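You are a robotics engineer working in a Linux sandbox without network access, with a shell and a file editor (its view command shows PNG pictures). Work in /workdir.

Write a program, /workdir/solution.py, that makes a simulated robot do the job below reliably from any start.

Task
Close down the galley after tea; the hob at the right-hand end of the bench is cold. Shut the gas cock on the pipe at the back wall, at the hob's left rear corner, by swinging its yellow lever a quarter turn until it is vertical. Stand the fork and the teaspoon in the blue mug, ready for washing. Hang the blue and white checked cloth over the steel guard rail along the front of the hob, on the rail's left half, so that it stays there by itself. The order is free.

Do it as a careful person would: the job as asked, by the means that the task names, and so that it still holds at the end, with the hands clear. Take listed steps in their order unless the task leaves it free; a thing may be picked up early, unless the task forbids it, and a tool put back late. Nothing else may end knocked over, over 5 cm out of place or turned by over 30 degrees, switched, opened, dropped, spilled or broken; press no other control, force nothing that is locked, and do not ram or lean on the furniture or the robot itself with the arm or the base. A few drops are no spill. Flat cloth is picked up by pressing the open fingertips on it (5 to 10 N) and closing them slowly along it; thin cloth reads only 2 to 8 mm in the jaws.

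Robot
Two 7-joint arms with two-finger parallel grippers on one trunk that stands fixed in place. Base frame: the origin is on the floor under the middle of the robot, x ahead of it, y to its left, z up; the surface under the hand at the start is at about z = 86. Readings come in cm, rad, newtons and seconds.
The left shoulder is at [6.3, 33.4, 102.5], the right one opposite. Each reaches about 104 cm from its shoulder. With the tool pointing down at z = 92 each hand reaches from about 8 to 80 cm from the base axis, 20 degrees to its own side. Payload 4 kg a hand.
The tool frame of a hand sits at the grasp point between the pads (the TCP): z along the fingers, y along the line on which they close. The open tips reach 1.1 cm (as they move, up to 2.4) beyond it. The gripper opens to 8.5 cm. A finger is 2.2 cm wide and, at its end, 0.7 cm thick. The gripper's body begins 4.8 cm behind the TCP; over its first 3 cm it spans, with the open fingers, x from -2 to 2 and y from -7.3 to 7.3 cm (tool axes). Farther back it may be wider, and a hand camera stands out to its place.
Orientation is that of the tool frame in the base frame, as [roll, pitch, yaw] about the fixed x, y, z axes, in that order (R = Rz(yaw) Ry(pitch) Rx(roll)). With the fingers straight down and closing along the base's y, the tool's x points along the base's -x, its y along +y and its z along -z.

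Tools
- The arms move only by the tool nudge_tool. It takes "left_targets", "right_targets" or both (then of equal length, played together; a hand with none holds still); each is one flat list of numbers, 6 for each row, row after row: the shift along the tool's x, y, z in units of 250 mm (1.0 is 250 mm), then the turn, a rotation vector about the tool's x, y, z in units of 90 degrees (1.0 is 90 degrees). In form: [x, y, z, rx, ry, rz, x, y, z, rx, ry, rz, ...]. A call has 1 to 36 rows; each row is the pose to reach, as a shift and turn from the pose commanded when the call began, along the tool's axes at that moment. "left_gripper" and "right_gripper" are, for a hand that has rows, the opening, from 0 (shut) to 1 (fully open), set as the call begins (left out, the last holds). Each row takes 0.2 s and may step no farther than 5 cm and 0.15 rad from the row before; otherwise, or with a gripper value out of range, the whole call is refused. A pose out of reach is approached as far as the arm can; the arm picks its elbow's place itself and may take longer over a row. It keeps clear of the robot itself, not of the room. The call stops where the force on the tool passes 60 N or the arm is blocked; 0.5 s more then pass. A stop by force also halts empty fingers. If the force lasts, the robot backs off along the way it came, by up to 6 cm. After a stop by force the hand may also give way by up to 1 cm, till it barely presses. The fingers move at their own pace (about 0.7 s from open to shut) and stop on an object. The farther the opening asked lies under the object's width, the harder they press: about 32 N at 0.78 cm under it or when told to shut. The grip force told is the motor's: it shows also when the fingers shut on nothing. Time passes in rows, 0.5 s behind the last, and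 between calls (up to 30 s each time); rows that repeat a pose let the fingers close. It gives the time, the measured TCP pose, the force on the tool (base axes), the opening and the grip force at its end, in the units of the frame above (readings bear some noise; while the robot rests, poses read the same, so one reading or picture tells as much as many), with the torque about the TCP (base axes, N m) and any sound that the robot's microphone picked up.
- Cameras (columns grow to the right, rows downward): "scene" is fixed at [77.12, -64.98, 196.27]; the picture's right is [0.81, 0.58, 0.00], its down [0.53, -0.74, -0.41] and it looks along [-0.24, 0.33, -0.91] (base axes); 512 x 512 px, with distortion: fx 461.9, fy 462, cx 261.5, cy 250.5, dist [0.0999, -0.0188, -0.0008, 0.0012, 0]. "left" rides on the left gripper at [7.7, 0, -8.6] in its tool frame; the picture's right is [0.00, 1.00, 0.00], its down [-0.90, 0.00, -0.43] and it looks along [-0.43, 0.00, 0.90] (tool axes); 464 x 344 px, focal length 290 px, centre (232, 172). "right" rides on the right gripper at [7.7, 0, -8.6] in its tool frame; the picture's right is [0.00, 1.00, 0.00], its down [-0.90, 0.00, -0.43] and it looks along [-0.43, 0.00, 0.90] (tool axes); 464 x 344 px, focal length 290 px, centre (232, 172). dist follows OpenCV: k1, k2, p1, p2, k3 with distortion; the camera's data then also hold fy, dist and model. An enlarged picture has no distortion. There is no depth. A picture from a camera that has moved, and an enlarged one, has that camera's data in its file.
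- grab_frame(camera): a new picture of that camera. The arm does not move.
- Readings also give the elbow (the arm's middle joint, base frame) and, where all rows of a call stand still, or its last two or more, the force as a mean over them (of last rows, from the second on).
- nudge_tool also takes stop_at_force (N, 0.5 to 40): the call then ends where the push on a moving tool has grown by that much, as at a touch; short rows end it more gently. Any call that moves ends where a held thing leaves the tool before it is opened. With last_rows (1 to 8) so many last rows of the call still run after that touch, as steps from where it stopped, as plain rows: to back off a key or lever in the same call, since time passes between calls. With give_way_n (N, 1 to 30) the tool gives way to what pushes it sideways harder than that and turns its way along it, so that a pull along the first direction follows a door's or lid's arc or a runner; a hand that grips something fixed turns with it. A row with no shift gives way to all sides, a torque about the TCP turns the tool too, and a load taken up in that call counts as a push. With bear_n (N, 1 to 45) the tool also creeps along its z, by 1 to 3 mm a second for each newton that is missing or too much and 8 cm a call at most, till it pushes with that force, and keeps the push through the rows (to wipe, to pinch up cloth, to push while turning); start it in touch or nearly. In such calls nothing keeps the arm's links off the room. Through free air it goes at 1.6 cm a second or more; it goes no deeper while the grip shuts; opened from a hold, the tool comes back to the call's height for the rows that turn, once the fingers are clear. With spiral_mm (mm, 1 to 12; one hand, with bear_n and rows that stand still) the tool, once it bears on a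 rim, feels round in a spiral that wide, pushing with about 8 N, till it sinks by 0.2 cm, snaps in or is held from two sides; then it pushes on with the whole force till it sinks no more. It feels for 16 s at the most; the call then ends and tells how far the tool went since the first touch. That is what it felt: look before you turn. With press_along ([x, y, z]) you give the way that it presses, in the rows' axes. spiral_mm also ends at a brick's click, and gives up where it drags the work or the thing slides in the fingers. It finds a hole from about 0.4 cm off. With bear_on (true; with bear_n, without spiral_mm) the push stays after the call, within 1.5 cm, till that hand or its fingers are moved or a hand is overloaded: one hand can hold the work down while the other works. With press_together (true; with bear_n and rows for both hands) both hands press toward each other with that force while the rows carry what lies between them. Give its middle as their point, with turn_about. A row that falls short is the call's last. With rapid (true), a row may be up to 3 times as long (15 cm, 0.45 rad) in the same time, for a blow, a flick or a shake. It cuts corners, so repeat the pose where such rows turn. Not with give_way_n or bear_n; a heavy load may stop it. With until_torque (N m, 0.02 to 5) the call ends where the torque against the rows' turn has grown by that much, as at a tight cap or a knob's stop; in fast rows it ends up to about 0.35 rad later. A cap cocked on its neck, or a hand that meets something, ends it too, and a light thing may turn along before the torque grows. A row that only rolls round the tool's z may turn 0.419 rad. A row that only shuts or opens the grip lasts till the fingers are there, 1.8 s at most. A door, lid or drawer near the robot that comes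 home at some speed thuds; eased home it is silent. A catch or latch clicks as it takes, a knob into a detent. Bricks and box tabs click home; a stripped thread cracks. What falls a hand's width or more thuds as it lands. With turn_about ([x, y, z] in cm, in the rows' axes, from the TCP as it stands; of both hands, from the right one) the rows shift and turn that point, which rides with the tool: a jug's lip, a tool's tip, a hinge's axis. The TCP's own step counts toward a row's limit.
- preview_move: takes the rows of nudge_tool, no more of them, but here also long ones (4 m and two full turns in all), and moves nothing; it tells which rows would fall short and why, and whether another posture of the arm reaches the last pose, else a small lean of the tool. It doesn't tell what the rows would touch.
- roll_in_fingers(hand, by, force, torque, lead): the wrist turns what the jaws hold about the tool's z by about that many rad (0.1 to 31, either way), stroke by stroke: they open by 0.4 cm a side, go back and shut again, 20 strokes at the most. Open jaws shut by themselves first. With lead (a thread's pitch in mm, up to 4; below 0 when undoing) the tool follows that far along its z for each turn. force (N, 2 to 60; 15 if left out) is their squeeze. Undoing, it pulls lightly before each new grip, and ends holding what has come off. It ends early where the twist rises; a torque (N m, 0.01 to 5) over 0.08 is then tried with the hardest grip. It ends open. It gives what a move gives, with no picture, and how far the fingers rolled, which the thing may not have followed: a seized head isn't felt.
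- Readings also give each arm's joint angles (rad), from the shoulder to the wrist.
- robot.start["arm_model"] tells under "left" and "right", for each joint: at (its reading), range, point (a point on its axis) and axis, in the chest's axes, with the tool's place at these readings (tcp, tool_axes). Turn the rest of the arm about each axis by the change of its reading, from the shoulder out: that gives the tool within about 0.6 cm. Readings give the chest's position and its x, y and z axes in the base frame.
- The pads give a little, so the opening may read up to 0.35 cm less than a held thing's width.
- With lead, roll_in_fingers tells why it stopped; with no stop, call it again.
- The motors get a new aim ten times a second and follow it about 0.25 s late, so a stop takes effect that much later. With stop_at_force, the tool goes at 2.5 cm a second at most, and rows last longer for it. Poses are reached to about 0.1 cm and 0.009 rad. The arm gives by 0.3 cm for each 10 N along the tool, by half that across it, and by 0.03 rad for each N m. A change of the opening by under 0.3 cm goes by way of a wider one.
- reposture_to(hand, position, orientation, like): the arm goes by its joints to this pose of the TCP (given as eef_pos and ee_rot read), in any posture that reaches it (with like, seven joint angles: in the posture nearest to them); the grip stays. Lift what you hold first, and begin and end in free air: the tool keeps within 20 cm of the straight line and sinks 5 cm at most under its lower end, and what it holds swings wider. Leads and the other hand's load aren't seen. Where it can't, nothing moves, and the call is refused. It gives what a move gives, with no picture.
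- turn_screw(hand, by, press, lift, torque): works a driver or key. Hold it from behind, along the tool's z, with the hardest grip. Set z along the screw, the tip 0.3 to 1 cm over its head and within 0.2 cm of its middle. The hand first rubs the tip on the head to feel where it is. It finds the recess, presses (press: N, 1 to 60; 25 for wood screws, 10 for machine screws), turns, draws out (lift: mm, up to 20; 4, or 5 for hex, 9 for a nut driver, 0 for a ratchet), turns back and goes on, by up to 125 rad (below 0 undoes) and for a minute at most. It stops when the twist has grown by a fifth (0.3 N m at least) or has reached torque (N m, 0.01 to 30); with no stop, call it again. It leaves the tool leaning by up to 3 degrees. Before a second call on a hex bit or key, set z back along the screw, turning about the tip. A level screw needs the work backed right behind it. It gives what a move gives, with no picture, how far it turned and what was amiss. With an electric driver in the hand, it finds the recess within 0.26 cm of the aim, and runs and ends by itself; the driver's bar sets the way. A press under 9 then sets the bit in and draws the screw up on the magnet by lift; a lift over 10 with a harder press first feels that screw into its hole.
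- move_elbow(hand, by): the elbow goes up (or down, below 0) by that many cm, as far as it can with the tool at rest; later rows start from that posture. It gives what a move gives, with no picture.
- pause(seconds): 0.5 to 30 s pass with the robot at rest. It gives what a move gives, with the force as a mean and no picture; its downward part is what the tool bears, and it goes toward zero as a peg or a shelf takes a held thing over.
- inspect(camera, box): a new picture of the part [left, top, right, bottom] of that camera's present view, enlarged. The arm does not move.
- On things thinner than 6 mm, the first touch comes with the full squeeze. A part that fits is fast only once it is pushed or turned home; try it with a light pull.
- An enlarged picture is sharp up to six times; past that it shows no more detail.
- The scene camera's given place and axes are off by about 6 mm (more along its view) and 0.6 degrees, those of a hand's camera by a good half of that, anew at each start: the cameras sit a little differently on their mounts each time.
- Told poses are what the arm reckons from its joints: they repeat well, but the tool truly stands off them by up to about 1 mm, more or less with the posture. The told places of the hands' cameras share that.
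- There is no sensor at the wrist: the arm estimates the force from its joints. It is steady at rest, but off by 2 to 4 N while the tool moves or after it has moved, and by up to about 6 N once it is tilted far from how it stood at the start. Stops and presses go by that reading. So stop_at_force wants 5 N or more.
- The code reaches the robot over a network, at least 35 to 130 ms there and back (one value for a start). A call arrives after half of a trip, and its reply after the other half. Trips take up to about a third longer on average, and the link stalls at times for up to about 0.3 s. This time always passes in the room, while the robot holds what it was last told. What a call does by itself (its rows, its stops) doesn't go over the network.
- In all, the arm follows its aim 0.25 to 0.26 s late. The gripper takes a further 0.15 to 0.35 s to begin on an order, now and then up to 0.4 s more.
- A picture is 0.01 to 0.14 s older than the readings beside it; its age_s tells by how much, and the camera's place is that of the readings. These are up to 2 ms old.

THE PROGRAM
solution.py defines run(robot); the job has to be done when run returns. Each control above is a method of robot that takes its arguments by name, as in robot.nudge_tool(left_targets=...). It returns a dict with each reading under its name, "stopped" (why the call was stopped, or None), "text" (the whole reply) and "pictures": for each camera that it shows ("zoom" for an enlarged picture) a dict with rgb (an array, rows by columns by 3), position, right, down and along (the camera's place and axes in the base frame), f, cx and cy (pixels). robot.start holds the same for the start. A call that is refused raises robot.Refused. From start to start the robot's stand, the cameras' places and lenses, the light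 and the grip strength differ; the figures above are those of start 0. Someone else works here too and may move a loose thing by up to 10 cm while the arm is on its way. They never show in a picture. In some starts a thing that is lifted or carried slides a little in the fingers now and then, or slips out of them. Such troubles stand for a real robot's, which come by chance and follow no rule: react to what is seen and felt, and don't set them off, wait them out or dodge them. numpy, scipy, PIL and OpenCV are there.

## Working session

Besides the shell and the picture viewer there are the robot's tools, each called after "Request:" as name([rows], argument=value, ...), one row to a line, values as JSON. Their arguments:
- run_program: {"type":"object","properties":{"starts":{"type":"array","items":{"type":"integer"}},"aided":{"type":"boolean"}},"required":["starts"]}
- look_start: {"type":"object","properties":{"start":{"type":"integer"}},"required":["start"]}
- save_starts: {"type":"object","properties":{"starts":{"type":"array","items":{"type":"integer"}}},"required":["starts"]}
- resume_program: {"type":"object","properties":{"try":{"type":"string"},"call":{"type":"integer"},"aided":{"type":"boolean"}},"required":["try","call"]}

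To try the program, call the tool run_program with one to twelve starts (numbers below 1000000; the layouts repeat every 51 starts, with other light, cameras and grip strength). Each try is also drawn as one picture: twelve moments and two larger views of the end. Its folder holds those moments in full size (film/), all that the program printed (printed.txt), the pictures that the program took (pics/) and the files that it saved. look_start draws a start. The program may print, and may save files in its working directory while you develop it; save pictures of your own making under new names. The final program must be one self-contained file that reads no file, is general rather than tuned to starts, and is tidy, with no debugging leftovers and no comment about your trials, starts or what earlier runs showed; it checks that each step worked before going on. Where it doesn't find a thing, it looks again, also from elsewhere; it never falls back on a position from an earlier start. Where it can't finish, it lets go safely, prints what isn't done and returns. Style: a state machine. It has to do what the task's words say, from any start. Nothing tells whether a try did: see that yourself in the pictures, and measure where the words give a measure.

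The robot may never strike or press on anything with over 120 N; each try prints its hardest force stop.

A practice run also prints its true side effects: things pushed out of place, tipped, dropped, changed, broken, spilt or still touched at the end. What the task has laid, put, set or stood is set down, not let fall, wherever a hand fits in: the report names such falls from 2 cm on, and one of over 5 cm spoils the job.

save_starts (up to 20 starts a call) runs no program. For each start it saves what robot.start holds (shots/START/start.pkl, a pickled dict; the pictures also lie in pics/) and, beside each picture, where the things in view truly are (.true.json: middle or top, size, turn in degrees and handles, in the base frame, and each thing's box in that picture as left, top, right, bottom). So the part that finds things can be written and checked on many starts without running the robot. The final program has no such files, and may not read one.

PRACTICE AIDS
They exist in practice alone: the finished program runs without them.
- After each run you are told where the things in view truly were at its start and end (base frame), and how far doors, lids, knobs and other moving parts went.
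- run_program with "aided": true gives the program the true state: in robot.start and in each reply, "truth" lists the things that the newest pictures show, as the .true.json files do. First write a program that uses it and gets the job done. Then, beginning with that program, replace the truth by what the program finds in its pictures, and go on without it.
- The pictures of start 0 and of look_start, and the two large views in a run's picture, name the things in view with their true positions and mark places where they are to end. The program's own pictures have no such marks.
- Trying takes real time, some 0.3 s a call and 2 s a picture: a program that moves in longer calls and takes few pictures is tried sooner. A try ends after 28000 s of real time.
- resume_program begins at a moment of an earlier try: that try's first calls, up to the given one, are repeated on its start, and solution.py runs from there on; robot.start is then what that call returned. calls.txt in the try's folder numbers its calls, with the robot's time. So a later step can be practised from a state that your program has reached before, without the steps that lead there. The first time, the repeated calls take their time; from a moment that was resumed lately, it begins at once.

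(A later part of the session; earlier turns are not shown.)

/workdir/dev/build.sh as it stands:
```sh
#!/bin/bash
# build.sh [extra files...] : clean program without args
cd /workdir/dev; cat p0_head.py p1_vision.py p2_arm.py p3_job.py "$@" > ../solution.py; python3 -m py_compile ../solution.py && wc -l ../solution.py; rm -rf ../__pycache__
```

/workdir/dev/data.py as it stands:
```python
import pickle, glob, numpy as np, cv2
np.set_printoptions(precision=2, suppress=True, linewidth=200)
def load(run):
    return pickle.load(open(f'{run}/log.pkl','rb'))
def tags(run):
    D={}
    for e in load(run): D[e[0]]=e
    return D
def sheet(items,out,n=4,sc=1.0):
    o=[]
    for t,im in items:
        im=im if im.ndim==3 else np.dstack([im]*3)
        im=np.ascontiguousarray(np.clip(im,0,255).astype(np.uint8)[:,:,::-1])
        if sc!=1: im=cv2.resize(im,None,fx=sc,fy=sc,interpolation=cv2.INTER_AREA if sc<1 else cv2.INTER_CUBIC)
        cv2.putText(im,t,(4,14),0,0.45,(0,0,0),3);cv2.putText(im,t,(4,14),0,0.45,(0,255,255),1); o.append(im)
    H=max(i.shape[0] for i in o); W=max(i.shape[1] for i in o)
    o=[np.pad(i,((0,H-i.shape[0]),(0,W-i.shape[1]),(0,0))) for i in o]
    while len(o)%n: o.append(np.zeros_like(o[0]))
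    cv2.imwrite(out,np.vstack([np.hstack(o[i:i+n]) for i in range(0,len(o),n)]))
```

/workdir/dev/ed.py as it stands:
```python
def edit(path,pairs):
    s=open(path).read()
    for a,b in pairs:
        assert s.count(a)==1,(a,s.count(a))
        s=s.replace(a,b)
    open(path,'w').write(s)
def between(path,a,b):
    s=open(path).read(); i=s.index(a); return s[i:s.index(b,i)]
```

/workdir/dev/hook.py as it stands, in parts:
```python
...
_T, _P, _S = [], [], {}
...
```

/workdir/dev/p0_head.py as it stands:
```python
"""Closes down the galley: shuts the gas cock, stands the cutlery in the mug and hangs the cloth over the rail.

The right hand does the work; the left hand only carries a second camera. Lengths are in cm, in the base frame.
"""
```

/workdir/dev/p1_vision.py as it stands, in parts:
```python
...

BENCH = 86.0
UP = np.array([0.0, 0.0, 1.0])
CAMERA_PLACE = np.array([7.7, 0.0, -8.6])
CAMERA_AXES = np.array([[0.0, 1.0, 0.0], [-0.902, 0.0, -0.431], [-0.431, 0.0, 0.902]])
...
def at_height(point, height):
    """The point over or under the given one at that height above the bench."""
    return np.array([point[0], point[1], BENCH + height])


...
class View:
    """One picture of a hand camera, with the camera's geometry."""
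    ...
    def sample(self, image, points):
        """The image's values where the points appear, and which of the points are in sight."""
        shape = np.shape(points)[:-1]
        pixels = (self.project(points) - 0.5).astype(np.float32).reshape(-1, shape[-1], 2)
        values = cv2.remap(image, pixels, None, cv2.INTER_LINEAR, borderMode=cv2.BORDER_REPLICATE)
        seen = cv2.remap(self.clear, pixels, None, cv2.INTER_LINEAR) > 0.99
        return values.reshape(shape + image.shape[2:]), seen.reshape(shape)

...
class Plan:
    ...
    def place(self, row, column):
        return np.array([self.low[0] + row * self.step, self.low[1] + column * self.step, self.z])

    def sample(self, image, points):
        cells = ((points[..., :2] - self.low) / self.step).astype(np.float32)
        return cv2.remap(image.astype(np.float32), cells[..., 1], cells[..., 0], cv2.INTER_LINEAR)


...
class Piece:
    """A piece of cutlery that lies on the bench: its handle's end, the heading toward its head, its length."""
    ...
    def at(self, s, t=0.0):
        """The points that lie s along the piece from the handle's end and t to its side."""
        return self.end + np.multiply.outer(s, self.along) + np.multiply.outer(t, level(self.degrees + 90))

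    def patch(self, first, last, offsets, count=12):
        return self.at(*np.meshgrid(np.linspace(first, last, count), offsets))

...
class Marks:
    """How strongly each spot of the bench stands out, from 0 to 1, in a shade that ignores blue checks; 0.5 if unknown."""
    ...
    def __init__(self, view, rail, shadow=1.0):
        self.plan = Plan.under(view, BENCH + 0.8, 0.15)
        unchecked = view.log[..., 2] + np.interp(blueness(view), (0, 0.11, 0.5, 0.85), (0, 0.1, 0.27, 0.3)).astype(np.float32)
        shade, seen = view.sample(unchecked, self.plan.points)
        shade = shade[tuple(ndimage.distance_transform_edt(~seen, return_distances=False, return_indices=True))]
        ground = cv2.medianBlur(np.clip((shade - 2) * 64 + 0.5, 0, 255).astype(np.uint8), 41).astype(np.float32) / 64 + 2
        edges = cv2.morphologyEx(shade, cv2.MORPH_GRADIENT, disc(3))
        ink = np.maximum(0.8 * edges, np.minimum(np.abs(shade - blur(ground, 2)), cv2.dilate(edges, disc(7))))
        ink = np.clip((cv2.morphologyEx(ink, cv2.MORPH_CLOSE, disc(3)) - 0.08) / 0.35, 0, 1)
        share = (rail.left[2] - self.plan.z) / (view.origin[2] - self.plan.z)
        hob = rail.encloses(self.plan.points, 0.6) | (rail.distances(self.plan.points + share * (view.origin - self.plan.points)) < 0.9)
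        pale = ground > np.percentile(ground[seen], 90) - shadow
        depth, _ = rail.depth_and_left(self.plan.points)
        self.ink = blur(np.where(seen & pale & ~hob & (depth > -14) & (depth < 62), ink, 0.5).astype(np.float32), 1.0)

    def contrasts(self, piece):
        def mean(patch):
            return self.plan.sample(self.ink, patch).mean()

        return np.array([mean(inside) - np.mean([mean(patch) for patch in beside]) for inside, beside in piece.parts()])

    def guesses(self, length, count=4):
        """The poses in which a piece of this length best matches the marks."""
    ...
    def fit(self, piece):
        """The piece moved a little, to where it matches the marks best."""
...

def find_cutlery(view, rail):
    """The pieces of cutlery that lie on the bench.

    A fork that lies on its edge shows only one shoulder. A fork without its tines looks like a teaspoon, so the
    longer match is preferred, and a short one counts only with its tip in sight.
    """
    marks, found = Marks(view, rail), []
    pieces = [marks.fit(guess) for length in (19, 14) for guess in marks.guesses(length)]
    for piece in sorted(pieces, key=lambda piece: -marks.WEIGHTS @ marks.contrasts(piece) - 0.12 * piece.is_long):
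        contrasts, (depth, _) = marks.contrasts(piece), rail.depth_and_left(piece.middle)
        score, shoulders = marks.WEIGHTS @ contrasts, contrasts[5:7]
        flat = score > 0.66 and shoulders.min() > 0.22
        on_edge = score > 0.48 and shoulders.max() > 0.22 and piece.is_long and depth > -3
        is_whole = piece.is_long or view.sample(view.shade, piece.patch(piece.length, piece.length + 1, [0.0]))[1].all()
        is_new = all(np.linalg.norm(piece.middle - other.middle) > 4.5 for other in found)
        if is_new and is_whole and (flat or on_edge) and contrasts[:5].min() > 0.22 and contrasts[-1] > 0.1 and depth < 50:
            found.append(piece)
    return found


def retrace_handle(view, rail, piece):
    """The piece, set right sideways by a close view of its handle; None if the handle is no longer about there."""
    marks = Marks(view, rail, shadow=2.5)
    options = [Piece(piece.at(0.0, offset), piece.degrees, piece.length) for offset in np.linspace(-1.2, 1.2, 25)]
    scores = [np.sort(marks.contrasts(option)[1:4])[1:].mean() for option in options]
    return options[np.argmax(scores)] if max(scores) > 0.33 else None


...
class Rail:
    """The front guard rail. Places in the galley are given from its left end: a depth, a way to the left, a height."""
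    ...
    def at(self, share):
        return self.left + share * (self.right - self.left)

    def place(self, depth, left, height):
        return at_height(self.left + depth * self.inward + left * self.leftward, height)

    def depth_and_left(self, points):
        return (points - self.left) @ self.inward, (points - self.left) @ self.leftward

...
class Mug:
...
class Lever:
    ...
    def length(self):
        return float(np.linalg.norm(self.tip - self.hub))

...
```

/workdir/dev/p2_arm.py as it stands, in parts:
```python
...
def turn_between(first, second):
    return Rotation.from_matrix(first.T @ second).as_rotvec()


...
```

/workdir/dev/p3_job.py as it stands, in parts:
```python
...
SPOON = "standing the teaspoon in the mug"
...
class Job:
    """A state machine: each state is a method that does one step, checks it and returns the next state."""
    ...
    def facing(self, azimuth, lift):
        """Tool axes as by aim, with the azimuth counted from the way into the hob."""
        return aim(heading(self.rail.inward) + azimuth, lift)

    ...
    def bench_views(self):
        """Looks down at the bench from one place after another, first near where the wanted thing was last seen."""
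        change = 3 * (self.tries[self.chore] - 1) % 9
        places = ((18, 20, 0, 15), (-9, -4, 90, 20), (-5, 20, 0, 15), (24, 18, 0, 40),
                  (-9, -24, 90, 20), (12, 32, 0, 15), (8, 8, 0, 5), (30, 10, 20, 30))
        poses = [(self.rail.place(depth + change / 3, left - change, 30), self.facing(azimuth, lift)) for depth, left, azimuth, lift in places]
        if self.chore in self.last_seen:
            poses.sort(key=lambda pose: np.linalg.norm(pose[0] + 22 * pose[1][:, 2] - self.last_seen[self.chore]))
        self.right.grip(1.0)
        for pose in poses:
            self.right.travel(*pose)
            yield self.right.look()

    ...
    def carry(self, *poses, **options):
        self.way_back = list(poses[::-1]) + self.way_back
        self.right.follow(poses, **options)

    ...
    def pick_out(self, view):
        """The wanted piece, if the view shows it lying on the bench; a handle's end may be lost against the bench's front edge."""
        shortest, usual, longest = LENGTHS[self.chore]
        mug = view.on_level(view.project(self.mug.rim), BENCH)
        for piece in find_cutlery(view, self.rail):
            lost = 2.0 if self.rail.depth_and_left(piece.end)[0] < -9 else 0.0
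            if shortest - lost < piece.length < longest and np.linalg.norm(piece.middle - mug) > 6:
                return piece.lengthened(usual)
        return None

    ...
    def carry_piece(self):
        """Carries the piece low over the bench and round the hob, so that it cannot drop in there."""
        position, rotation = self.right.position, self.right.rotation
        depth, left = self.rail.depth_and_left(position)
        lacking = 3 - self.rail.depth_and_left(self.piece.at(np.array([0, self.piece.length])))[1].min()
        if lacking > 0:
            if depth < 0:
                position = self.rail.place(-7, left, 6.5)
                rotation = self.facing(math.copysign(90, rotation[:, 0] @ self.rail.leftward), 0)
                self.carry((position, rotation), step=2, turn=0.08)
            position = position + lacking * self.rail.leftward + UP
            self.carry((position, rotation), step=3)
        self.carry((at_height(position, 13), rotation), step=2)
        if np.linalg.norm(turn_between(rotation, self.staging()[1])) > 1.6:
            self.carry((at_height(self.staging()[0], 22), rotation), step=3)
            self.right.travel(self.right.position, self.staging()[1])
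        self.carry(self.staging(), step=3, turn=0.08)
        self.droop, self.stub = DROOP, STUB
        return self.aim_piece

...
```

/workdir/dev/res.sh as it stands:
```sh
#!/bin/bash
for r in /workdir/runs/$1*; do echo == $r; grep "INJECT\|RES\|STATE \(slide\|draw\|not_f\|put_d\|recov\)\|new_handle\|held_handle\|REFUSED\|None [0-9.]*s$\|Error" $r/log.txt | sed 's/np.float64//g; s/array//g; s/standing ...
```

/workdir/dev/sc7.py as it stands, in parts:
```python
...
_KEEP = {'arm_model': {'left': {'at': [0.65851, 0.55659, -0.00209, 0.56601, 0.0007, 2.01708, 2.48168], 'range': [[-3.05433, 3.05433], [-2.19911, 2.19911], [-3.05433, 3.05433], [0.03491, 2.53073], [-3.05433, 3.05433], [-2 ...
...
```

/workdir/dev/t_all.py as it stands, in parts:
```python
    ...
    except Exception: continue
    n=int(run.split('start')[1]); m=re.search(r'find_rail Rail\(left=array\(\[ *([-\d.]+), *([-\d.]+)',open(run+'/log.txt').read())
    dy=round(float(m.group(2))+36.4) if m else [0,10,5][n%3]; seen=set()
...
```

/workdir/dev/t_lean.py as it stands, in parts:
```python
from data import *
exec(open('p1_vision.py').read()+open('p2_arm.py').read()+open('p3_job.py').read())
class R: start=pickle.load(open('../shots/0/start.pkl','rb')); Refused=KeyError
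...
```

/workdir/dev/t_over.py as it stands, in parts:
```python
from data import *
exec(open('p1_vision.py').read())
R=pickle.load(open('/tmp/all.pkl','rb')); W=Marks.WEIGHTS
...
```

```bash
cd /workdir/dev; python3 - <<'E'
from ed import *
old=between('p1_vision.py','def find_cutlery','def retrace_handle')
edit('p1_vision.py',[(old,'''def find_cutlery(view, rail, usual):
    """The pieces of cutlery that lie on the bench.

    A fork that lies on its edge shows only one shoulder. A fork without its tines looks like a teaspoon, so the
    longer match is preferred, and a short one counts only with its tip in sight. A piece whose head juts over the
    bench's front edge is known by its handle alone, and is given the usual length.
    """
    def is_complete(piece):
        contrasts, (depth, _) = marks.contrasts(piece), rail.depth_and_left(piece.middle)
        score, shoulders = marks.WEIGHTS @ contrasts, contrasts[5:7]
        flat = score > 0.66 and shoulders.min() > 0.22
        on_edge = score > 0.48 and shoulders.max() > 0.22 and piece.is_long and depth > -3
        in_sight = piece.is_long or view.sample(view.shade, piece.patch(piece.length, piece.length + 1, [0.0]))[1].all()
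        return (flat or on_edge) and in_sight and contrasts[:5].min() > 0.22 and contrasts[-1] > 0.1 and depth < 50

    def juts_out(piece):
        (end, head), _ = rail.depth_and_left(piece.at(np.array([0, piece.length - 2.5])))
        return end > FRONT_EDGE + 2.5 and head < FRONT_EDGE + 1 and marks.contrasts(piece)[:3].min() > 0.55

    marks, found = Marks(view, rail), []
    pieces = [marks.fit(guess) for length in (19, 14) for guess in marks.guesses(length)]
    pieces.sort(key=lambda piece: -marks.WEIGHTS @ marks.contrasts(piece) - 0.12 * piece.is_long)
    for piece in (*filter(is_complete, pieces), *filter(juts_out, (Piece(piece.end, piece.degrees, usual) for piece in pieces))):
        if all(np.linalg.norm(piece.middle - other.middle) > 4.5 for other in found):
            found.append(piece)
    return found


'''),
('BENCH = 86.0\n','BENCH = 86.0\nFRONT_EDGE = -11.5\n'),
('(depth > -14)','(depth > FRONT_EDGE - 2.5)'),
])
edit('p3_job.py',[
('find_cutlery(view, self.rail)','find_cutlery(view, self.rail, usual)'),
('[0] < -9 else 0.0','[0] < FRONT_EDGE + 2.5 else 0.0'),
('''(-9, -24, 90, 20), (12, 32, 0, 15),''','''(-9, -24, 90, 20), (-9, 14, 90, 20), (12, 32, 0, 15),'''),
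(between('p3_job.py','        lacking = 3 -','        if np.linalg.norm(turn_between(rotation, self.staging'),
'''        lacking = 3 - self.rail.depth_and_left(self.piece.at(np.array([0, self.piece.length])))[1].min()
        if lacking > 0 and depth < 0:
            position = self.rail.place(-7, left, 6.5)
            rotation = self.facing(math.copysign(90, rotation[:, 0] @ self.rail.leftward), 0)
            self.carry((position, rotation), step=2, turn=0.08)
        position = at_height(position + max(lacking, 0) * self.rail.leftward, 7)
        inland = position + max(6 - depth, 0) * self.rail.inward
        self.carry((position, rotation), (inland, rotation), (at_height(inland, 13), rotation), step=2.5)
'''),
('''so that it cannot drop in there.''','''so that a slip neither loses it in there nor over the edge.'''),
])
E
python3 - <<'E'
from data import *
exec(open('p1_vision.py').read())
P=load('../runs/036_start6'); rail=Rail(np.array([38.17,-36.4,94]),np.array([37.87,-84,94]))
for i in (30,32,38,40,46,47):
    print(i,[(p.end[:2],round(p.degrees),round(p.length,1)) for p in find_cutlery(View(P[i][2],P[i][3]),rail,13.5)])
E
grep -n "grab_frame\|^12[5-9]" ../runs/036_start6/calls.txt | sed -n 1,3p; awk '$1>=138 && $1<=150' ../runs/036_start6/calls.txt | cut -c1-100
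```

```text
30 []
32 []
38 []
40 []
46 [(array([ 32.32, -20.84]), 230, 13.5)]
47 [(array([ 31.67, -20.77]), 236, 13.5)]
6:6 34.6 s grab_frame
8:8 41.5 s grab_frame
9:9 42.8 s grab_frame
138 247.7 s nudge_tool
139 247.8 s grab_frame
140 250.9 s nudge_tool
141 250.9 s grab_frame
142 253.5 s nudge_tool
143 253.6 s grab_frame
144 256.8 s nudge_tool
145 256.9 s grab_frame
146 259.4 s nudge_tool
147 259.5 s grab_frame
148 261.7 s nudge_tool
149 263.1 s nudge_tool
150 269.3 s reposture_to
```

```bash
cd /workdir/dev; head -3 sc7.py | tail -1 > sc_res.py; cat >> sc_res.py <<'E'
_init = Job.__init__
def _scen(self, robot):
    for k, v in _KEEP.items(): robot.start.setdefault(k, v)
    _init(self, robot); _S['job'] = self; dy = _DY
    self.rail = Rail(np.array([38.17, -36.46 + dy, 93.96]), np.array([37.87, -83.96 + dy, 93.96]))
    self.mug = Mug(np.array([84.3, -24.2 + dy, 93.5]), 4.42)
    self.done = set(_DONE); self.last_seen[SPOON] = self.rail.place(-7, -8, 0)
    self.survey = self.choose
Job.__init__ = _scen
E
echo '_DY, _DONE = 0, (COCK, FORK)' > sc_x.py; ./build.sh hook.py sc_res.py sc_x.py
```

```text
1444 ../solution.py
```

Request:
resume_program(try="036_start6", call=129, aided=true)

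```text
start 6: the program ran to its end; ended at 346 s after 70 calls; force stops 0; side effects: none; picture: runs/037_start6/film.png
truly, at the start (base frame, cm): gas cock middle [94.4, -44.8, 105.0], turned to 90.0 degrees (shut 0.0, open 90.0); fork middle [63.0, -20.0, 87.1], turned -90.0 degrees; mug blue top [84.0, -24.0, 86.4], turned -90.0 degrees; teaspoon middle [31.0, -45.0, 86.7], turned -90.0 degrees; dish cloth middle [40.0, -17.9, 86.2], its own corners [[28.4, -5.9, 86.3], [28.2, -29.6, 86.1], [51.9, -29.3, 86.1], [51.9, -7.0, 86.1]], 97% lying open; cereal bowl middle [62.0, 3.5, 89.4], turned -90.0 degrees; kitchen scale tare button middle [54.4, 21.5, 87.9], slid to -0.0 (shut 0.0, open 0.2)
truly, at the end (base frame, cm): gas cock middle [94.4, -44.8, 105.0], turned to 90.0 degrees (shut 0.0, open 90.0); fork middle [87.2, -22.1, 93.7], turned -149.0 degrees; mug blue top [84.6, -24.0, 86.4], turned -92.0 degrees; teaspoon middle [86.3, -24.2, 91.8], turned -145.0 degrees; dish cloth middle [37.7, -47.2, 91.0], its own corners [[33.7, -45.8, 86.1], [31.3, -50.1, 86.2], [38.3, -52.7, 90.1], [37.6, -43.0, 89.2]], 26% lying open; cereal bowl middle [62.0, 3.5, 89.4], turned -90.0 degrees; funnel middle [81.5, 7.0, 92.2], turned -90.0 degrees; kitchen scale middle [63.0, 27.0, 86.9], turned -90.0 degrees; spray bottle trigger middle [91.7, -0.6, 108.5], turned to -0.0 degrees (shut 0.0, open 20.0); milk pan middle [52.5, -73.2, 95.7], turned 180.0 degrees; flask cup middle [94.0, 7.0, 109.2], turned -90.0 degrees; lid middle [94.0, 16.5, 107.0], turned -90.0 degrees; vacuum flask middle [94.0, 7.0, 98.6], turned -90.0 degrees; spray bottle middle [93.0, -4.0, 99.5], turned -70.0 degrees; measuring jug middle [43.0, 38.5, 93.2], turned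 -90.0 degrees
truly, parts that move: gas cock turns from 0 (shut) to 90 (open) degrees: 90 at the start, 90 to 90 on the way, 90 at the end; kitchen scale tare button slides from 0 (shut) to 2 (open) mm: -0 at the start, -0 to -0 on the way, -0 at the end; dial turns from 0 (shut) to 355 (open) degrees: 0 at the start, 0 to 0 on the way, 0 at the end; spray bottle trigger turns from 0 (shut) to 20 (open) degrees: -0 at the start, -0 to -0 on the way, -0 at the end; water pump switch turns from 0 (shut) to 40 (open) degrees: 40 at the start, 40 to 40 on the way, 40 at the end; galley light switch turns from 0 (shut) to 40 (open) degrees: 0 at the start, 0 to 0 on the way, 0 at the end
Done: shutting the gas cock
Done: standing the fork in the mug
Done: standing the teaspoon in the mug
Done: hanging the cloth over the rail
```

```bash
cd /workdir/dev; ./build.sh hook.py
```

```text
1433 ../solution.py
```

Request:
run_program(starts=[210,211,212,213,214,215,216,217])

```text
start 210: the program ran to its end; ended at 270 s after 141 calls; force stops 0; side effects: none; picture: runs/038_start210/film.png
truly, at the start (base frame, cm): gas cock middle [94.4, -44.8, 105.0], turned to 90.0 degrees (shut 0.0, open 90.0); fork middle [63.0, -20.0, 87.1], turned -90.0 degrees; mug blue top [84.0, -24.0, 86.4], turned -90.0 degrees; teaspoon middle [31.0, -45.0, 86.7], turned -90.0 degrees; dish cloth middle [40.0, -17.9, 86.2], its own corners [[28.4, -5.9, 86.3], [28.2, -29.6, 86.1], [51.9, -29.3, 86.1], [51.9, -7.0, 86.1]], 97% lying open; cereal bowl middle [62.0, 3.5, 89.4], turned -90.0 degrees; kitchen scale tare button middle [54.4, 21.5, 87.9], slid to -0.0 (shut 0.0, open 0.2)
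truly, at the end (base frame, cm): gas cock middle [94.4, -42.0, 107.7], turned to -0.0 degrees (shut 0.0, open 90.0); fork middle [86.3, -20.7, 93.8], turned -126.0 degrees; teaspoon middle [86.3, -23.5, 91.8], turned -147.0 degrees; dish cloth middle [38.1, -48.1, 90.8], its own corners [[34.0, -45.9, 86.1], [31.5, -53.5, 86.1], [44.4, -50.2, 86.7], [37.0, -45.2, 88.5]], 27% lying open; cereal bowl middle [62.0, 3.5, 89.4], turned -90.0 degrees; kitchen scale tare button middle [54.4, 21.5, 87.9], slid to -0.0 (shut 0.0, open 0.2); funnel middle [81.5, 7.0, 92.2], turned -90.0 degrees; milk pan middle [52.5, -73.2, 95.7], turned 180.0 degrees; spray bottle trigger middle [91.7, -0.6, 108.5], turned to -0.0 degrees (shut 0.0, open 20.0); kitchen scale middle [63.0, 27.0, 86.9], turned -90.0 degrees; flask cup middle [94.0, 7.0, 109.2], turned -90.0 degrees; lid middle [94.0, 16.5, 107.0], turned -90.0 degrees; vacuum flask middle [94.0, 7.0, 98.6], turned -90.0 degrees; spray bottle middle [93.0, -4.0, 99.5], turned -70.0 degrees; measuring jug middle [43.0, 38.5, 93.2], turned -90.0 degrees
truly, parts that move: gas cock turns from 0 (shut) to 90 (open) degrees: 90 at the start, -0 to 90 on the way, -0 at the end; kitchen scale tare button slides from 0 (shut) to 2 (open) mm: -0 at the start, -0 to -0 on the way, -0 at the end; hob front left knob turns from 0 (shut) to 160 (open) degrees: 0 at the start, 0 to 0 on the way, 0 at the end; hob back right knob turns from 0 (shut) to 160 (open) degrees: 0 at the start, 0 to 0 on the way, 0 at the end; galley light switch turns from 0 (shut) to 40 (open) degrees: 0 at the start, 0 to 0 on the way, 0 at the end; water pump switch turns from 0 (shut) to 40 (open) degrees: 40 at the start, 40 to 40 on the way, 40 at the end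; spray bottle trigger turns from 0 (shut) to 20 (open) degrees: -0 at the start, -0 to -0 on the way, -0 at the end; dial turns from 0 (shut) to 355 (open) degrees: 0 at the start, 0 to 0 on the way, 0 at the end
Done: shutting the gas cock
Done: standing the fork in the mug
Done: standing the teaspoon in the mug
Done: hanging the cloth over the rail

start 211: the program ran to its end; ended at 278 s after 141 calls; force stops 0; side effects: none; picture: runs/038_start211/film.png
truly, at the start (base frame, cm): gas cock middle [94.4, -34.8, 105.0], turned to 90.0 degrees (shut 0.0, open 90.0); fork middle [63.0, -10.0, 87.1], turned -90.0 degrees; mug blue top [84.0, -14.0, 86.4], turned -90.0 degrees; teaspoon middle [31.0, -35.0, 86.7], turned -90.0 degrees; dish cloth middle [40.0, -7.9, 86.2], its own corners [[28.4, 4.1, 86.3], [28.2, -19.6, 86.1], [51.9, -19.3, 86.1], [51.9, 3.0, 86.1]], 97% lying open; cereal bowl middle [62.0, 13.5, 89.4], turned -90.0 degrees; kitchen scale tare button middle [54.4, 31.5, 87.9], slid to -0.0 (shut 0.0, open 0.2)
truly, at the end (base frame, cm): gas cock middle [94.4, -32.0, 107.7], turned to -0.0 degrees (shut 0.0, open 90.0); fork middle [87.2, -12.7, 93.7], turned -155.0 degrees; mug blue top [84.2, -14.0, 86.4], turned -91.0 degrees; teaspoon middle [85.2, -13.2, 91.7], turned -144.0 degrees; dish cloth middle [37.7, -37.8, 91.0], its own corners [[35.1, -38.6, 86.1], [31.6, -39.7, 86.2], [36.3, -38.7, 90.5], [38.6, -33.6, 89.1]], 22% lying open; cereal bowl middle [62.0, 13.5, 89.4], turned -90.0 degrees; funnel middle [81.5, 17.0, 92.2], turned -90.0 degrees; kitchen scale middle [63.0, 37.0, 86.9], turned -90.0 degrees; milk pan middle [52.5, -63.2, 95.7], turned 180.0 degrees; spray bottle trigger middle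 [91.7, 9.4, 108.5], turned to -0.0 degrees (shut 0.0, open 20.0); flask cup middle [94.0, 17.0, 109.2], turned -90.0 degrees; lid middle [94.0, 26.5, 107.0], turned -90.0 degrees; vacuum flask middle [94.0, 17.0, 98.6], turned -90.0 degrees; spray bottle middle [93.0, 6.0, 99.5], turned -70.0 degrees; measuring jug middle [43.0, 48.5, 93.2], turned -90.0 degrees
truly, parts that move: gas cock turns from 0 (shut) to 90 (open) degrees: 90 at the start, -0 to 90 on the way, -0 at the end; kitchen scale tare button slides from 0 (shut) to 2 (open) mm: -0 at the start, -0 to -0 on the way, -0 at the end; hob front left knob turns from 0 (shut) to 160 (open) degrees: 0 at the start, 0 to 0 on the way, 0 at the end; hob back left knob turns from 0 (shut) to 160 (open) degrees: 0 at the start, 0 to 0 on the way, 0 at the end; hob back right knob turns from 0 (shut) to 160 (open) degrees: 0 at the start, 0 to 0 on the way, 0 at the end; galley light switch turns from 0 (shut) to 40 (open) degrees: 0 at the start, 0 to 0 on the way, 0 at the end; water pump switch turns from 0 (shut) to 40 (open) degrees: 40 at the start, 40 to 40 on the way, 40 at the end; spray bottle trigger turns from 0 (shut) to 20 (open) degrees: -0 at the start, -0 to -0 on the way, -0 at the end
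Done: shutting the gas cock
Done: standing the fork in the mug
Done: standing the teaspoon in the mug
Done: hanging the cloth over the rail

start 212: the program ran to its end; ended at 341 s after 181 calls; force stops 0; side effects: none; picture: runs/038_start212/film.png
truly, at the start (base frame, cm): gas cock middle [94.4, -39.8, 105.0], turned to 90.0 degrees (shut 0.0, open 90.0); fork middle [63.0, -15.0, 87.1], turned -90.0 degrees; mug blue top [84.0, -19.0, 86.4], turned -90.0 degrees; teaspoon middle [31.0, -40.0, 86.7], turned -90.0 degrees; dish cloth middle [40.0, -12.9, 86.2], its own corners [[28.4, -0.9, 86.3], [28.2, -24.6, 86.1], [51.9, -24.3, 86.1], [51.9, -2.0, 86.1]], 97% lying open; cereal bowl middle [62.0, 8.5, 89.4], turned -90.0 degrees; kitchen scale tare button middle [54.4, 26.5, 87.9], slid to -0.0 (shut 0.0, open 0.2)
truly, at the end (base frame, cm): gas cock middle [94.4, -37.0, 107.7], turned to -0.0 degrees (shut 0.0, open 90.0); fork middle [87.4, -17.4, 93.7], turned -154.0 degrees; teaspoon middle [85.5, -17.9, 91.7], turned -142.0 degrees; dish cloth middle [37.3, -42.9, 90.8], its own corners [[33.9, -40.5, 86.1], [31.5, -46.6, 86.2], [38.7, -50.3, 88.7], [36.6, -39.4, 86.7]], 28% lying open; cereal bowl middle [62.0, 8.5, 89.4], turned -90.0 degrees; funnel middle [81.5, 12.0, 92.2], turned -90.0 degrees; kitchen scale middle [63.0, 32.0, 86.9], turned -90.0 degrees; milk pan middle [52.5, -68.2, 95.7], turned 180.0 degrees; spray bottle trigger middle [91.7, 4.4, 108.5], turned to -0.0 degrees (shut 0.0, open 20.0); flask cup middle [94.0, 12.0, 109.2], turned -90.0 degrees; lid middle [94.0, 21.5, 107.0], turned -90.0 degrees; vacuum flask middle [94.0, 12.0, 98.6], turned -90.0 degrees; spray bottle middle [93.0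, 1.0, 99.5], turned -70.0 degrees; measuring jug middle [43.0, 43.5, 93.2], turned -90.0 degrees
truly, parts that move: gas cock turns from 0 (shut) to 90 (open) degrees: 90 at the start, -0 to 90 on the way, -0 at the end; kitchen scale tare button slides from 0 (shut) to 2 (open) mm: -0 at the start, -0 to -0 on the way, -0 at the end; hob back left knob turns from 0 (shut) to 160 (open) degrees: 0 at the start, 0 to 0 on the way, 0 at the end; hob back right knob turns from 0 (shut) to 160 (open) degrees: 0 at the start, 0 to 0 on the way, 0 at the end; hob front left knob turns from 0 (shut) to 160 (open) degrees: 0 at the start, 0 to 0 on the way, 0 at the end; galley light switch turns from 0 (shut) to 40 (open) degrees: 0 at the start, 0 to 0 on the way, 0 at the end; water pump switch turns from 0 (shut) to 40 (open) degrees: 40 at the start, 40 to 40 on the way, 40 at the end; spray bottle trigger turns from 0 (shut) to 20 (open) degrees: -0 at the start, -0 to -0 on the way, -0 at the end
Done: shutting the gas cock
Done: standing the fork in the mug
Done: standing the teaspoon in the mug
Done: hanging the cloth over the rail

start 213: the program ran to its end; ended at 496 s after 264 calls; force stops 0; side effects: none; picture: runs/038_start213/film.png
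truly, at the start (base frame, cm): gas cock middle [94.4, -44.8, 105.0], turned to 90.0 degrees (shut 0.0, open 90.0); fork middle [63.0, -20.0, 87.1], turned -90.0 degrees; mug blue top [84.0, -24.0, 86.4], turned -90.0 degrees; teaspoon middle [31.0, -45.0, 86.7], turned -90.0 degrees; dish cloth middle [40.0, -17.9, 86.2], its own corners [[28.4, -5.9, 86.3], [28.2, -29.6, 86.1], [51.9, -29.3, 86.1], [51.9, -7.0, 86.1]], 97% lying open; cereal bowl middle [62.0, 3.5, 89.4], turned -90.0 degrees; kitchen scale tare button middle [54.4, 21.5, 87.9], slid to -0.0 (shut 0.0, open 0.2); kitchen scale middle [63.0, 27.0, 86.9], turned -90.0 degrees
truly, at the end (base frame, cm): gas cock middle [94.4, -42.0, 107.7], turned to -0.0 degrees (shut 0.0, open 90.0); fork middle [86.7, -22.2, 93.6], turned -146.0 degrees; teaspoon middle [85.3, -23.6, 91.8], turned -156.0 degrees; dish cloth middle [37.6, -48.1, 91.2], its own corners [[34.6, -47.6, 86.1], [31.4, -50.9, 86.4], [36.9, -49.7, 88.8], [38.2, -46.4, 88.0]], 22% lying open; cereal bowl middle [62.0, 3.5, 89.4], turned -90.0 degrees; kitchen scale tare button middle [54.4, 21.5, 87.9], slid to -0.0 (shut 0.0, open 0.2); funnel middle [81.5, 7.0, 92.2], turned -90.0 degrees; milk pan middle [52.5, -73.2, 95.7], turned 180.0 degrees; spray bottle trigger middle [91.7, -0.6, 108.5], turned to -0.0 degrees (shut 0.0, open 20.0); kitchen scale middle [63.0, 27.0, 86.9], turned -90.0 degrees; flask cup middle [94.0, 7.0, 109.2], turned -90.0 degrees; lid middle [94.0, 16.5, 107.0], turned -90.0 degrees; vacuum flask middle [94.0, 7.0, 98.6], turned -90.0 degrees; spray bottle middle [93.0, -4.0, 99.5], turned -70.0 degrees; measuring jug middle [43.0, 38.5, 93.2], turned -90.0 degrees
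truly, parts that move: gas cock turns from 0 (shut) to 90 (open) degrees: 90 at the start, -0 to 90 on the way, -0 at the end; kitchen scale tare button slides from 0 (shut) to 2 (open) mm: -0 at the start, -0 to -0 on the way, -0 at the end; hob back right knob turns from 0 (shut) to 160 (open) degrees: 0 at the start, 0 to 0 on the way, 0 at the end; hob front left knob turns from 0 (shut) to 160 (open) degrees: 0 at the start, 0 to 0 on the way, 0 at the end; galley light switch turns from 0 (shut) to 40 (open) degrees: 0 at the start, 0 to 0 on the way, 0 at the end; water pump switch turns from 0 (shut) to 40 (open) degrees: 40 at the start, 40 to 40 on the way, 40 at the end; spray bottle trigger turns from 0 (shut) to 20 (open) degrees: -0 at the start, -0 to -0 on the way, -0 at the end; dial turns from 0 (shut) to 355 (open) degrees: 0 at the start, 0 to 0 on the way, 0 at the end
Trouble while looking round: the pose is out of reach
Trouble while looking round: the pose is out of reach
Trouble while standing the teaspoon in the mug: the thing slipped out of the fingers
Trouble while standing the teaspoon in the mug: the thing slipped out of the fingers
Done: shutting the gas cock
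Done: standing the fork in the mug
Not done: standing the teaspoon in the mug
Done: hanging the cloth over the rail

start 214: the program ran to its end; ended at 268 s after 141 calls; force stops 0; side effects: none; picture: runs/038_start214/film.png
truly, at the start (base frame, cm): gas cock middle [94.4, -34.8, 105.0], turned to 90.0 degrees (shut 0.0, open 90.0); fork middle [63.0, -10.0, 87.1], turned -90.0 degrees; mug blue top [84.0, -14.0, 86.4], turned -90.0 degrees; teaspoon middle [31.0, -35.0, 86.7], turned -90.0 degrees; dish cloth middle [40.0, -7.9, 86.2], its own corners [[28.4, 4.1, 86.3], [28.2, -19.6, 86.1], [51.9, -19.3, 86.1], [51.9, 3.0, 86.1]], 97% lying open; cereal bowl middle [62.0, 13.5, 89.4], turned -90.0 degrees; kitchen scale tare button middle [54.4, 31.5, 87.9], slid to -0.0 (shut 0.0, open 0.2)
truly, at the end (base frame, cm): gas cock middle [94.4, -32.0, 107.7], turned to -0.0 degrees (shut 0.0, open 90.0); fork middle [86.7, -12.1, 93.7], turned -147.0 degrees; mug blue top [84.1, -14.0, 86.4], turned -90.0 degrees; teaspoon middle [85.5, -13.9, 91.8], turned -153.0 degrees; dish cloth middle [37.7, -34.3, 90.7], its own corners [[34.6, -33.4, 86.1], [31.0, -35.9, 86.3], [36.2, -37.8, 87.7], [40.1, -34.2, 86.7]], 26% lying open; cereal bowl middle [62.0, 13.5, 89.4], turned -90.0 degrees; funnel middle [81.5, 17.0, 92.2], turned -90.0 degrees; kitchen scale middle [63.0, 37.0, 86.9], turned -90.0 degrees; spray bottle trigger middle [91.7, 9.4, 108.5], turned to -0.0 degrees (shut 0.0, open 20.0); flask cup middle [94.0, 17.0, 109.2], turned -90.0 degrees; milk pan middle [52.5, -63.2, 95.7], turned 180.0 degrees; lid middle [94.0, 26.5, 107.0], turned -90.0 degrees; vacuum flask middle [94.0, 17.0, 98.6], turned -90.0 degrees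; spray bottle middle [93.0, 6.0, 99.5], turned -70.0 degrees; measuring jug middle [43.0, 48.5, 93.2], turned -90.0 degrees
truly, parts that move: gas cock turns from 0 (shut) to 90 (open) degrees: 90 at the start, -0 to 90 on the way, -0 at the end; kitchen scale tare button slides from 0 (shut) to 2 (open) mm: -0 at the start, -0 to -0 on the way, -0 at the end; hob front left knob turns from 0 (shut) to 160 (open) degrees: 0 at the start, 0 to 0 on the way, 0 at the end; galley light switch turns from 0 (shut) to 40 (open) degrees: 0 at the start, 0 to 0 on the way, 0 at the end; water pump switch turns from 0 (shut) to 40 (open) degrees: 40 at the start, 40 to 40 on the way, 40 at the end; spray bottle trigger turns from 0 (shut) to 20 (open) degrees: -0 at the start, -0 to -0 on the way, -0 at the end; dial turns from 0 (shut) to 355 (open) degrees: 0 at the start, 0 to 0 on the way, 0 at the end
Done: shutting the gas cock
Done: standing the fork in the mug
Done: standing the teaspoon in the mug
Done: hanging the cloth over the rail

start 215: the program ran to its end; ended at 276 s after 141 calls; force stops 0; side effects: none; picture: runs/038_start215/film.png
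truly, at the start (base frame, cm): gas cock middle [94.4, -39.8, 105.0], turned to 90.0 degrees (shut 0.0, open 90.0); fork middle [63.0, -15.0, 87.1], turned -90.0 degrees; mug blue top [84.0, -19.0, 86.4], turned -90.0 degrees; teaspoon middle [31.0, -40.0, 86.7], turned -90.0 degrees; dish cloth middle [40.0, -12.9, 86.2], its own corners [[28.4, -0.9, 86.3], [28.2, -24.6, 86.1], [51.9, -24.3, 86.1], [51.9, -2.0, 86.1]], 97% lying open; cereal bowl middle [62.0, 8.5, 89.4], turned -90.0 degrees; kitchen scale tare button middle [54.4, 26.5, 87.9], slid to -0.0 (shut 0.0, open 0.2)
truly, at the end (base frame, cm): gas cock middle [94.4, -37.0, 107.7], turned to -0.0 degrees (shut 0.0, open 90.0); fork middle [86.8, -16.6, 93.6], turned -137.0 degrees; mug blue top [84.4, -18.7, 86.4], turned -89.0 degrees; teaspoon middle [85.8, -18.4, 91.8], turned -147.0 degrees; dish cloth middle [38.2, -43.7, 90.9], its own corners [[33.1, -41.1, 86.4], [32.1, -49.3, 86.1], [39.7, -50.8, 87.9], [39.9, -43.2, 87.2]], 25% lying open; cereal bowl middle [62.0, 8.5, 89.4], turned -90.0 degrees; funnel middle [81.5, 12.0, 92.2], turned -90.0 degrees; spray bottle trigger middle [91.7, 4.4, 108.5], turned to -0.0 degrees (shut 0.0, open 20.0); milk pan middle [52.5, -68.2, 95.7], turned 180.0 degrees; kitchen scale middle [63.0, 32.0, 86.9], turned -90.0 degrees; flask cup middle [94.0, 12.0, 109.2], turned -90.0 degrees; lid middle [94.0, 21.5, 107.0], turned -90.0 degrees; spray bottle middle [93.0, 1.0, 99.5], turned -70.0 degrees; vacuum flask middle [94.0, 12.0, 98.6], turned -90.0 degrees; measuring jug middle [43.0, 43.5, 93.2], turned -90.0 degrees
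truly, parts that move: gas cock turns from 0 (shut) to 90 (open) degrees: 90 at the start, -0 to 90 on the way, -0 at the end; kitchen scale tare button slides from 0 (shut) to 2 (open) mm: -0 at the start, -0 to -0 on the way, -0 at the end; hob front left knob turns from 0 (shut) to 160 (open) degrees: 0 at the start, 0 to 0 on the way, 0 at the end; galley light switch turns from 0 (shut) to 40 (open) degrees: 0 at the start, 0 to 0 on the way, 0 at the end; water pump switch turns from 0 (shut) to 40 (open) degrees: 40 at the start, 40 to 40 on the way, 40 at the end; dial turns from 0 (shut) to 355 (open) degrees: 0 at the start, 0 to 0 on the way, 0 at the end; spray bottle trigger turns from 0 (shut) to 20 (open) degrees: -0 at the start, -0 to -0 on the way, -0 at the end
Done: shutting the gas cock
Done: standing the fork in the mug
Done: standing the teaspoon in the mug
Done: hanging the cloth over the rail

start 216: the program ran to its end; ended at 279 s after 145 calls; force stops 0; side effects: none; picture: runs/038_start216/film.png
truly, at the start (base frame, cm): gas cock middle [94.4, -44.8, 105.0], turned to 90.0 degrees (shut 0.0, open 90.0); fork middle [63.0, -20.0, 87.1], turned -90.0 degrees; mug blue top [84.0, -24.0, 86.4], turned -90.0 degrees; teaspoon middle [31.0, -45.0, 86.7], turned -90.0 degrees; dish cloth middle [40.0, -17.9, 86.2], its own corners [[28.4, -5.9, 86.3], [28.2, -29.6, 86.1], [51.9, -29.3, 86.1], [51.9, -7.0, 86.1]], 97% lying open; cereal bowl middle [62.0, 3.5, 89.4], turned -90.0 degrees; kitchen scale tare button middle [54.4, 21.5, 87.9], slid to -0.0 (shut 0.0, open 0.2)
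truly, at the end (base frame, cm): gas cock middle [94.4, -42.0, 107.7], turned to -0.0 degrees (shut 0.0, open 90.0); fork middle [86.7, -22.1, 93.6], turned -147.0 degrees; teaspoon middle [85.4, -23.9, 91.8], turned -153.0 degrees; dish cloth middle [37.5, -47.9, 91.1], its own corners [[34.9, -47.7, 86.1], [30.5, -51.2, 86.2], [36.0, -49.2, 91.4], [38.4, -43.9, 89.5]], 23% lying open; cereal bowl middle [62.0, 3.5, 89.4], turned -90.0 degrees; milk pan middle [52.5, -73.2, 95.7], turned 180.0 degrees; funnel middle [81.5, 7.0, 92.2], turned -90.0 degrees; kitchen scale middle [63.0, 27.0, 86.9], turned -90.0 degrees; spray bottle trigger middle [91.7, -0.6, 108.5], turned to -0.0 degrees (shut 0.0, open 20.0); flask cup middle [94.0, 7.0, 109.2], turned -90.0 degrees; kettle lid middle [77.5, -73.2, 104.5], turned -90.0 degrees; lid middle [94.0, 16.5, 107.0], turned -90.0 degrees; stove kettle middle [77.5, -71.6, 102.0], turned -90.0 degrees; vacuum flask middle [94.0, 7.0, 98.6], turned -90.0 degrees; spray bottle middle [93.0, -4.0, 99.5], turned -70.0 degrees; measuring jug middle [43.0, 38.5, 93.2], turned -90.0 degrees
truly, parts that move: gas cock turns from 0 (shut) to 90 (open) degrees: 90 at the start, -0 to 90 on the way, -0 at the end; kitchen scale tare button slides from 0 (shut) to 2 (open) mm: -0 at the start, -0 to -0 on the way, -0 at the end; hob front left knob turns from 0 (shut) to 160 (open) degrees: 0 at the start, 0 to 0 on the way, 0 at the end; galley light switch turns from 0 (shut) to 40 (open) degrees: 0 at the start, 0 to 0 on the way, 0 at the end; water pump switch turns from 0 (shut) to 40 (open) degrees: 40 at the start, 40 to 40 on the way, 40 at the end; spray bottle trigger turns from 0 (shut) to 20 (open) degrees: -0 at the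 start, -0 to -0 on the way, -0 at the end; dial turns from 0 (shut) to 355 (open) degrees: 0 at the start, 0 to 0 on the way, 0 at the end
Done: shutting the gas cock
Done: standing the fork in the mug
Done: standing the teaspoon in the mug
Done: hanging the cloth over the rail

start 217: the program ran to its end; ended at 295 s after 153 calls; force stops 0; side effects: none; picture: runs/038_start217/film.png
truly, at the start (base frame, cm): gas cock middle [94.4, -34.8, 105.0], turned to 90.0 degrees (shut 0.0, open 90.0); fork middle [63.0, -10.0, 87.1], turned -90.0 degrees; mug blue top [84.0, -14.0, 86.4], turned -90.0 degrees; teaspoon middle [31.0, -35.0, 86.7], turned -90.0 degrees; dish cloth middle [40.0, -7.9, 86.2], its own corners [[28.4, 4.1, 86.3], [28.2, -19.6, 86.1], [51.9, -19.3, 86.1], [51.9, 3.0, 86.1]], 97% lying open; cereal bowl middle [62.0, 13.5, 89.4], turned -90.0 degrees
truly, at the end (base frame, cm): gas cock middle [94.4, -32.0, 107.7], turned to -0.0 degrees (shut 0.0, open 90.0); fork middle [87.0, -12.5, 93.7], turned -152.0 degrees; teaspoon middle [85.6, -14.0, 91.8], turned -158.0 degrees; dish cloth middle [38.0, -38.1, 90.7], its own corners [[34.0, -35.8, 86.2], [31.2, -42.8, 86.1], [39.3, -46.9, 87.8], [41.8, -30.0, 88.6]], 29% lying open; cereal bowl middle [62.0, 13.5, 89.4], turned -90.0 degrees; funnel middle [81.5, 17.0, 92.2], turned -90.0 degrees; milk pan middle [52.5, -63.2, 95.7], turned 180.0 degrees; spray bottle trigger middle [91.7, 9.4, 108.5], turned to -0.0 degrees (shut 0.0, open 20.0); kitchen scale middle [63.0, 37.0, 86.9], turned -90.0 degrees; flask cup middle [94.0, 17.0, 109.2], turned -90.0 degrees; lid middle [94.0, 26.5, 107.0], turned -90.0 degrees; spray bottle middle [93.0, 6.0, 99.5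], turned -70.0 degrees; vacuum flask middle [94.0, 17.0, 98.6], turned -90.0 degrees; measuring jug middle [43.0, 48.5, 93.2], turned -90.0 degrees
truly, parts that move: gas cock turns from 0 (shut) to 90 (open) degrees: 90 at the start, -0 to 90 on the way, -0 at the end; kitchen scale tare button slides from 0 (shut) to 2 (open) mm: -0 at the start, -0 to -0 on the way, -0 at the end; hob back right knob turns from 0 (shut) to 160 (open) degrees: 0 at the start, 0 to 0 on the way, 0 at the end; hob front left knob turns from 0 (shut) to 160 (open) degrees: 0 at the start, 0 to 0 on the way, 0 at the end; galley light switch turns from 0 (shut) to 40 (open) degrees: 0 at the start, 0 to 0 on the way, 0 at the end; water pump switch turns from 0 (shut) to 40 (open) degrees: 40 at the start, 40 to 40 on the way, 40 at the end; dial turns from 0 (shut) to 355 (open) degrees: 0 at the start, 0 to 0 on the way, 0 at the end; spray bottle trigger turns from 0 (shut) to 20 (open) degrees: -0 at the start, -0 to -0 on the way, -0 at the end
Done: shutting the gas cock
Done: standing the fork in the mug
Done: standing the teaspoon in the mug
Done: hanging the cloth over the rail
```

```bash
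cd /workdir/dev; grep find_rail ../runs/038*/log.txt | sed 's/array//g; s/..\/runs\/038_//; s/\/log.txt//; s/  */ /g'; head -32 ../runs/038_start213/log.txt | cut -c1-130; awk '/teaspoon/{n=1} n' ../runs/038_start213/log.txt | grep -E "STATE|held_h|new_h|left the|find_cut" | sed 's/np.float64//g; s/array//g; s/ t [0-9.]* call//; s/  */ /g; s/STATE //; s/ [0-9.]*s$//' | tr '\n' ';' | cut -c1-2500
```

```text
start210: find_rail Rail(left=([ 38.26, -36.92, 93.79]), right=([ 38.23, -84.67, 93.79])) 0.4s
start211: find_rail Rail(left=([ 37.68, -26.42, 93.22]), right=([ 37.61, -74.92, 93.22])) 0.4s
start212: find_rail Rail(left=([ 38.08, -31.46, 94. ]), right=([ 38.13, -79.71, 94. ])) 0.4s
start213: find_rail None 0.4s
start213: find_rail None 0.4s
start213: find_rail Rail(left=([ 38.02, -37.03, 94.21]), right=([ 37.94, -84.53, 94.21])) 0.4s
start214: find_rail Rail(left=([ 38.33, -26.37, 93.81]), right=([ 38.28, -60.87, 93.81])) 0.4s
start215: find_rail Rail(left=([ 38.25, -32.21, 93.59]), right=([ 38.14, -79.96, 93.59])) 0.4s
start216: find_rail Rail(left=([ 37.73, -36.66, 93.65]), right=([ 37.53, -84.66, 93.65])) 0.4s
start217: find_rail Rail(left=([ 37.94, -27.33, 94.03]), right=([ 37.79, -75.08, 94.03])) 0.4s
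STATE survey t None call None 
   repos l [45.05, 28.01, 117.98] o 8.52 F [-1.2, 0.1, -0.6] el 143.79  
   repos r [36.04, -28.01, 115.95] o 8.52 F [2.0, 1.2, 0.8] el 143.9  
  pic 0 right
   nudge r [40.01, -42.06, 111.99] o 8.52 F [1.5, 0.7, 0.7] el 144.49  
  pic 1 right
   nudge r [40.01, -63.93, 112.03] o 8.52 F [0.9, -0.2, 0.0] el 142.4  
  pic 2 right
   nudge r [48.01, -65.94, 115.04] o 8.52 F [1.3, 0.1, 0.0] el 135.38  
  pic 3 right
   nudge r [47.96, -43.97, 115.0] o 8.52 F [1.8, -1.6, 0.6] el 141.6  
  pic 4 right
     find_rail None 0.4s
   nudge r [38.08, -16.1, 119.98] o 8.52 F [0.3, 0.3, -0.1] el 144.62  
  pic 5 right
   nudge r [38.03, -39.94, 119.98] o 8.52 F [3.1, 0.1, 0.0] el 144.3  
  pic 6 right
   nudge r [38.02, -66.05, 121.97] o 8.52 F [1.5, 1.1, -0.2] el 141.41  
  pic 7 right
   nudge r [42.77, -67.15, 123.26] o 8.52 F [0.4, 0.8, -1.1] el 138.49  
STATE recover t 43.9 call 18 
   nudge r [42.57, -67.16, 124.07] o 8.52 F [1.4, 0.7, -0.7] el 138.91  
   nudge r [42.58, -67.15, 124.07] o 8.52 F [1.5, 0.7, -0.6] el 138.91  
STATE survey t 47.0 call 20 
   nudge l [45.03, 28.01, 117.98] o 8.52 F [-1.6, 0.5, 0.1] el 143.8  
   nudge r [35.99, -27.99, 115.99] o 8.52 F [3.0, 0.4, 0.6] el 143.8  
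  pic 8 right
   nudge r [40.07, -42.03, 112.06] o 8.52 F [-0.5, 0.3, 0.5] el 144.5  
  pic 9 right
   nudge r [40.1, -63.89, 112.07] o 8.52 F [1.6, 2.1, 0.6] el 142.59  
  pic 10 right
   nudge r [48.12, -65.95, 115.01] o 8.52 F [0.8, 1.1, 0.3] el 135.6  
find_piece 124 standing the teaspoon in the mug; find_cutlery []; find_cutlery [(([ 31.11, -38.19]), 270, (14.0))];hover_over_piece 130 ; find_cutlery [(([ 31.06, -38. ]), 270, (14.1))];choose_grasp 132 ;grasp_piece 132 ;carry_piece 141 ; nudge r [30.94, -44.01, 92.44] o 0.0 F [0.4, 0.8, 1.3] el 144.4 stopped in row 1 (right hand): the held thing left the tool;recover 142 ;choose 144 ;find_piece 144 standing the teaspoon in the mug; find_cutlery [(([ 29.53, -37.17]), 272, (13.9))];hover_over_piece 148 ; find_cutlery [(([ 29.49, -36.97]), 271, (14.0))];choose_grasp 150 ;grasp_piece 150 ;recover 159 ; nudge r [29.73, -42.96, 92.33] o 0.0 F [1.2, 1.0, 0.1] el 144.5 stopped in row 1 (right hand): the held thing left the tool;choose 161 ;find_piece 161 standing the teaspoon in the mug; find_cutlery [(([ 29.77, -36.69]), 274, (14.0))];hover_over_piece 165 ; find_cutlery [(([ 29.75, -36.55]), 274, (14.0))];choose_grasp 167 ;grasp_piece 167 ;carry_piece 176 ;aim_piece 179 ; held_handle (-8.0, 6.200000000000005);stand_piece 184 ; held_handle (-5.0, 6.400000000000005);check_piece 190 ; new_handle 0.10810495913028717;choose 192 ;find_piece 192 standing the teaspoon in the mug; find_cutlery []; find_cutlery []; find_cutlery []; find_cutlery []; find_cutlery []; find_cutlery []; find_cutlery []; find_cutlery []; find_cutlery [];not_found 212 ;choose 212 ;find_piece 212 standing the teaspoon in the mug; find_cutlery []; find_cutlery []; find_cutlery []; find_cutlery []; find_cutlery []; find_cutlery []; find_cutlery []; find_cutlery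 []; find_cutlery [];not_found 232 ;choose 232 ;find_cloth 232 ;pinch_cloth 238 ;carry_cloth 247 ;drape_cloth 253 ;check_cloth 258 ;choose 263 ;finish 263 ;
```

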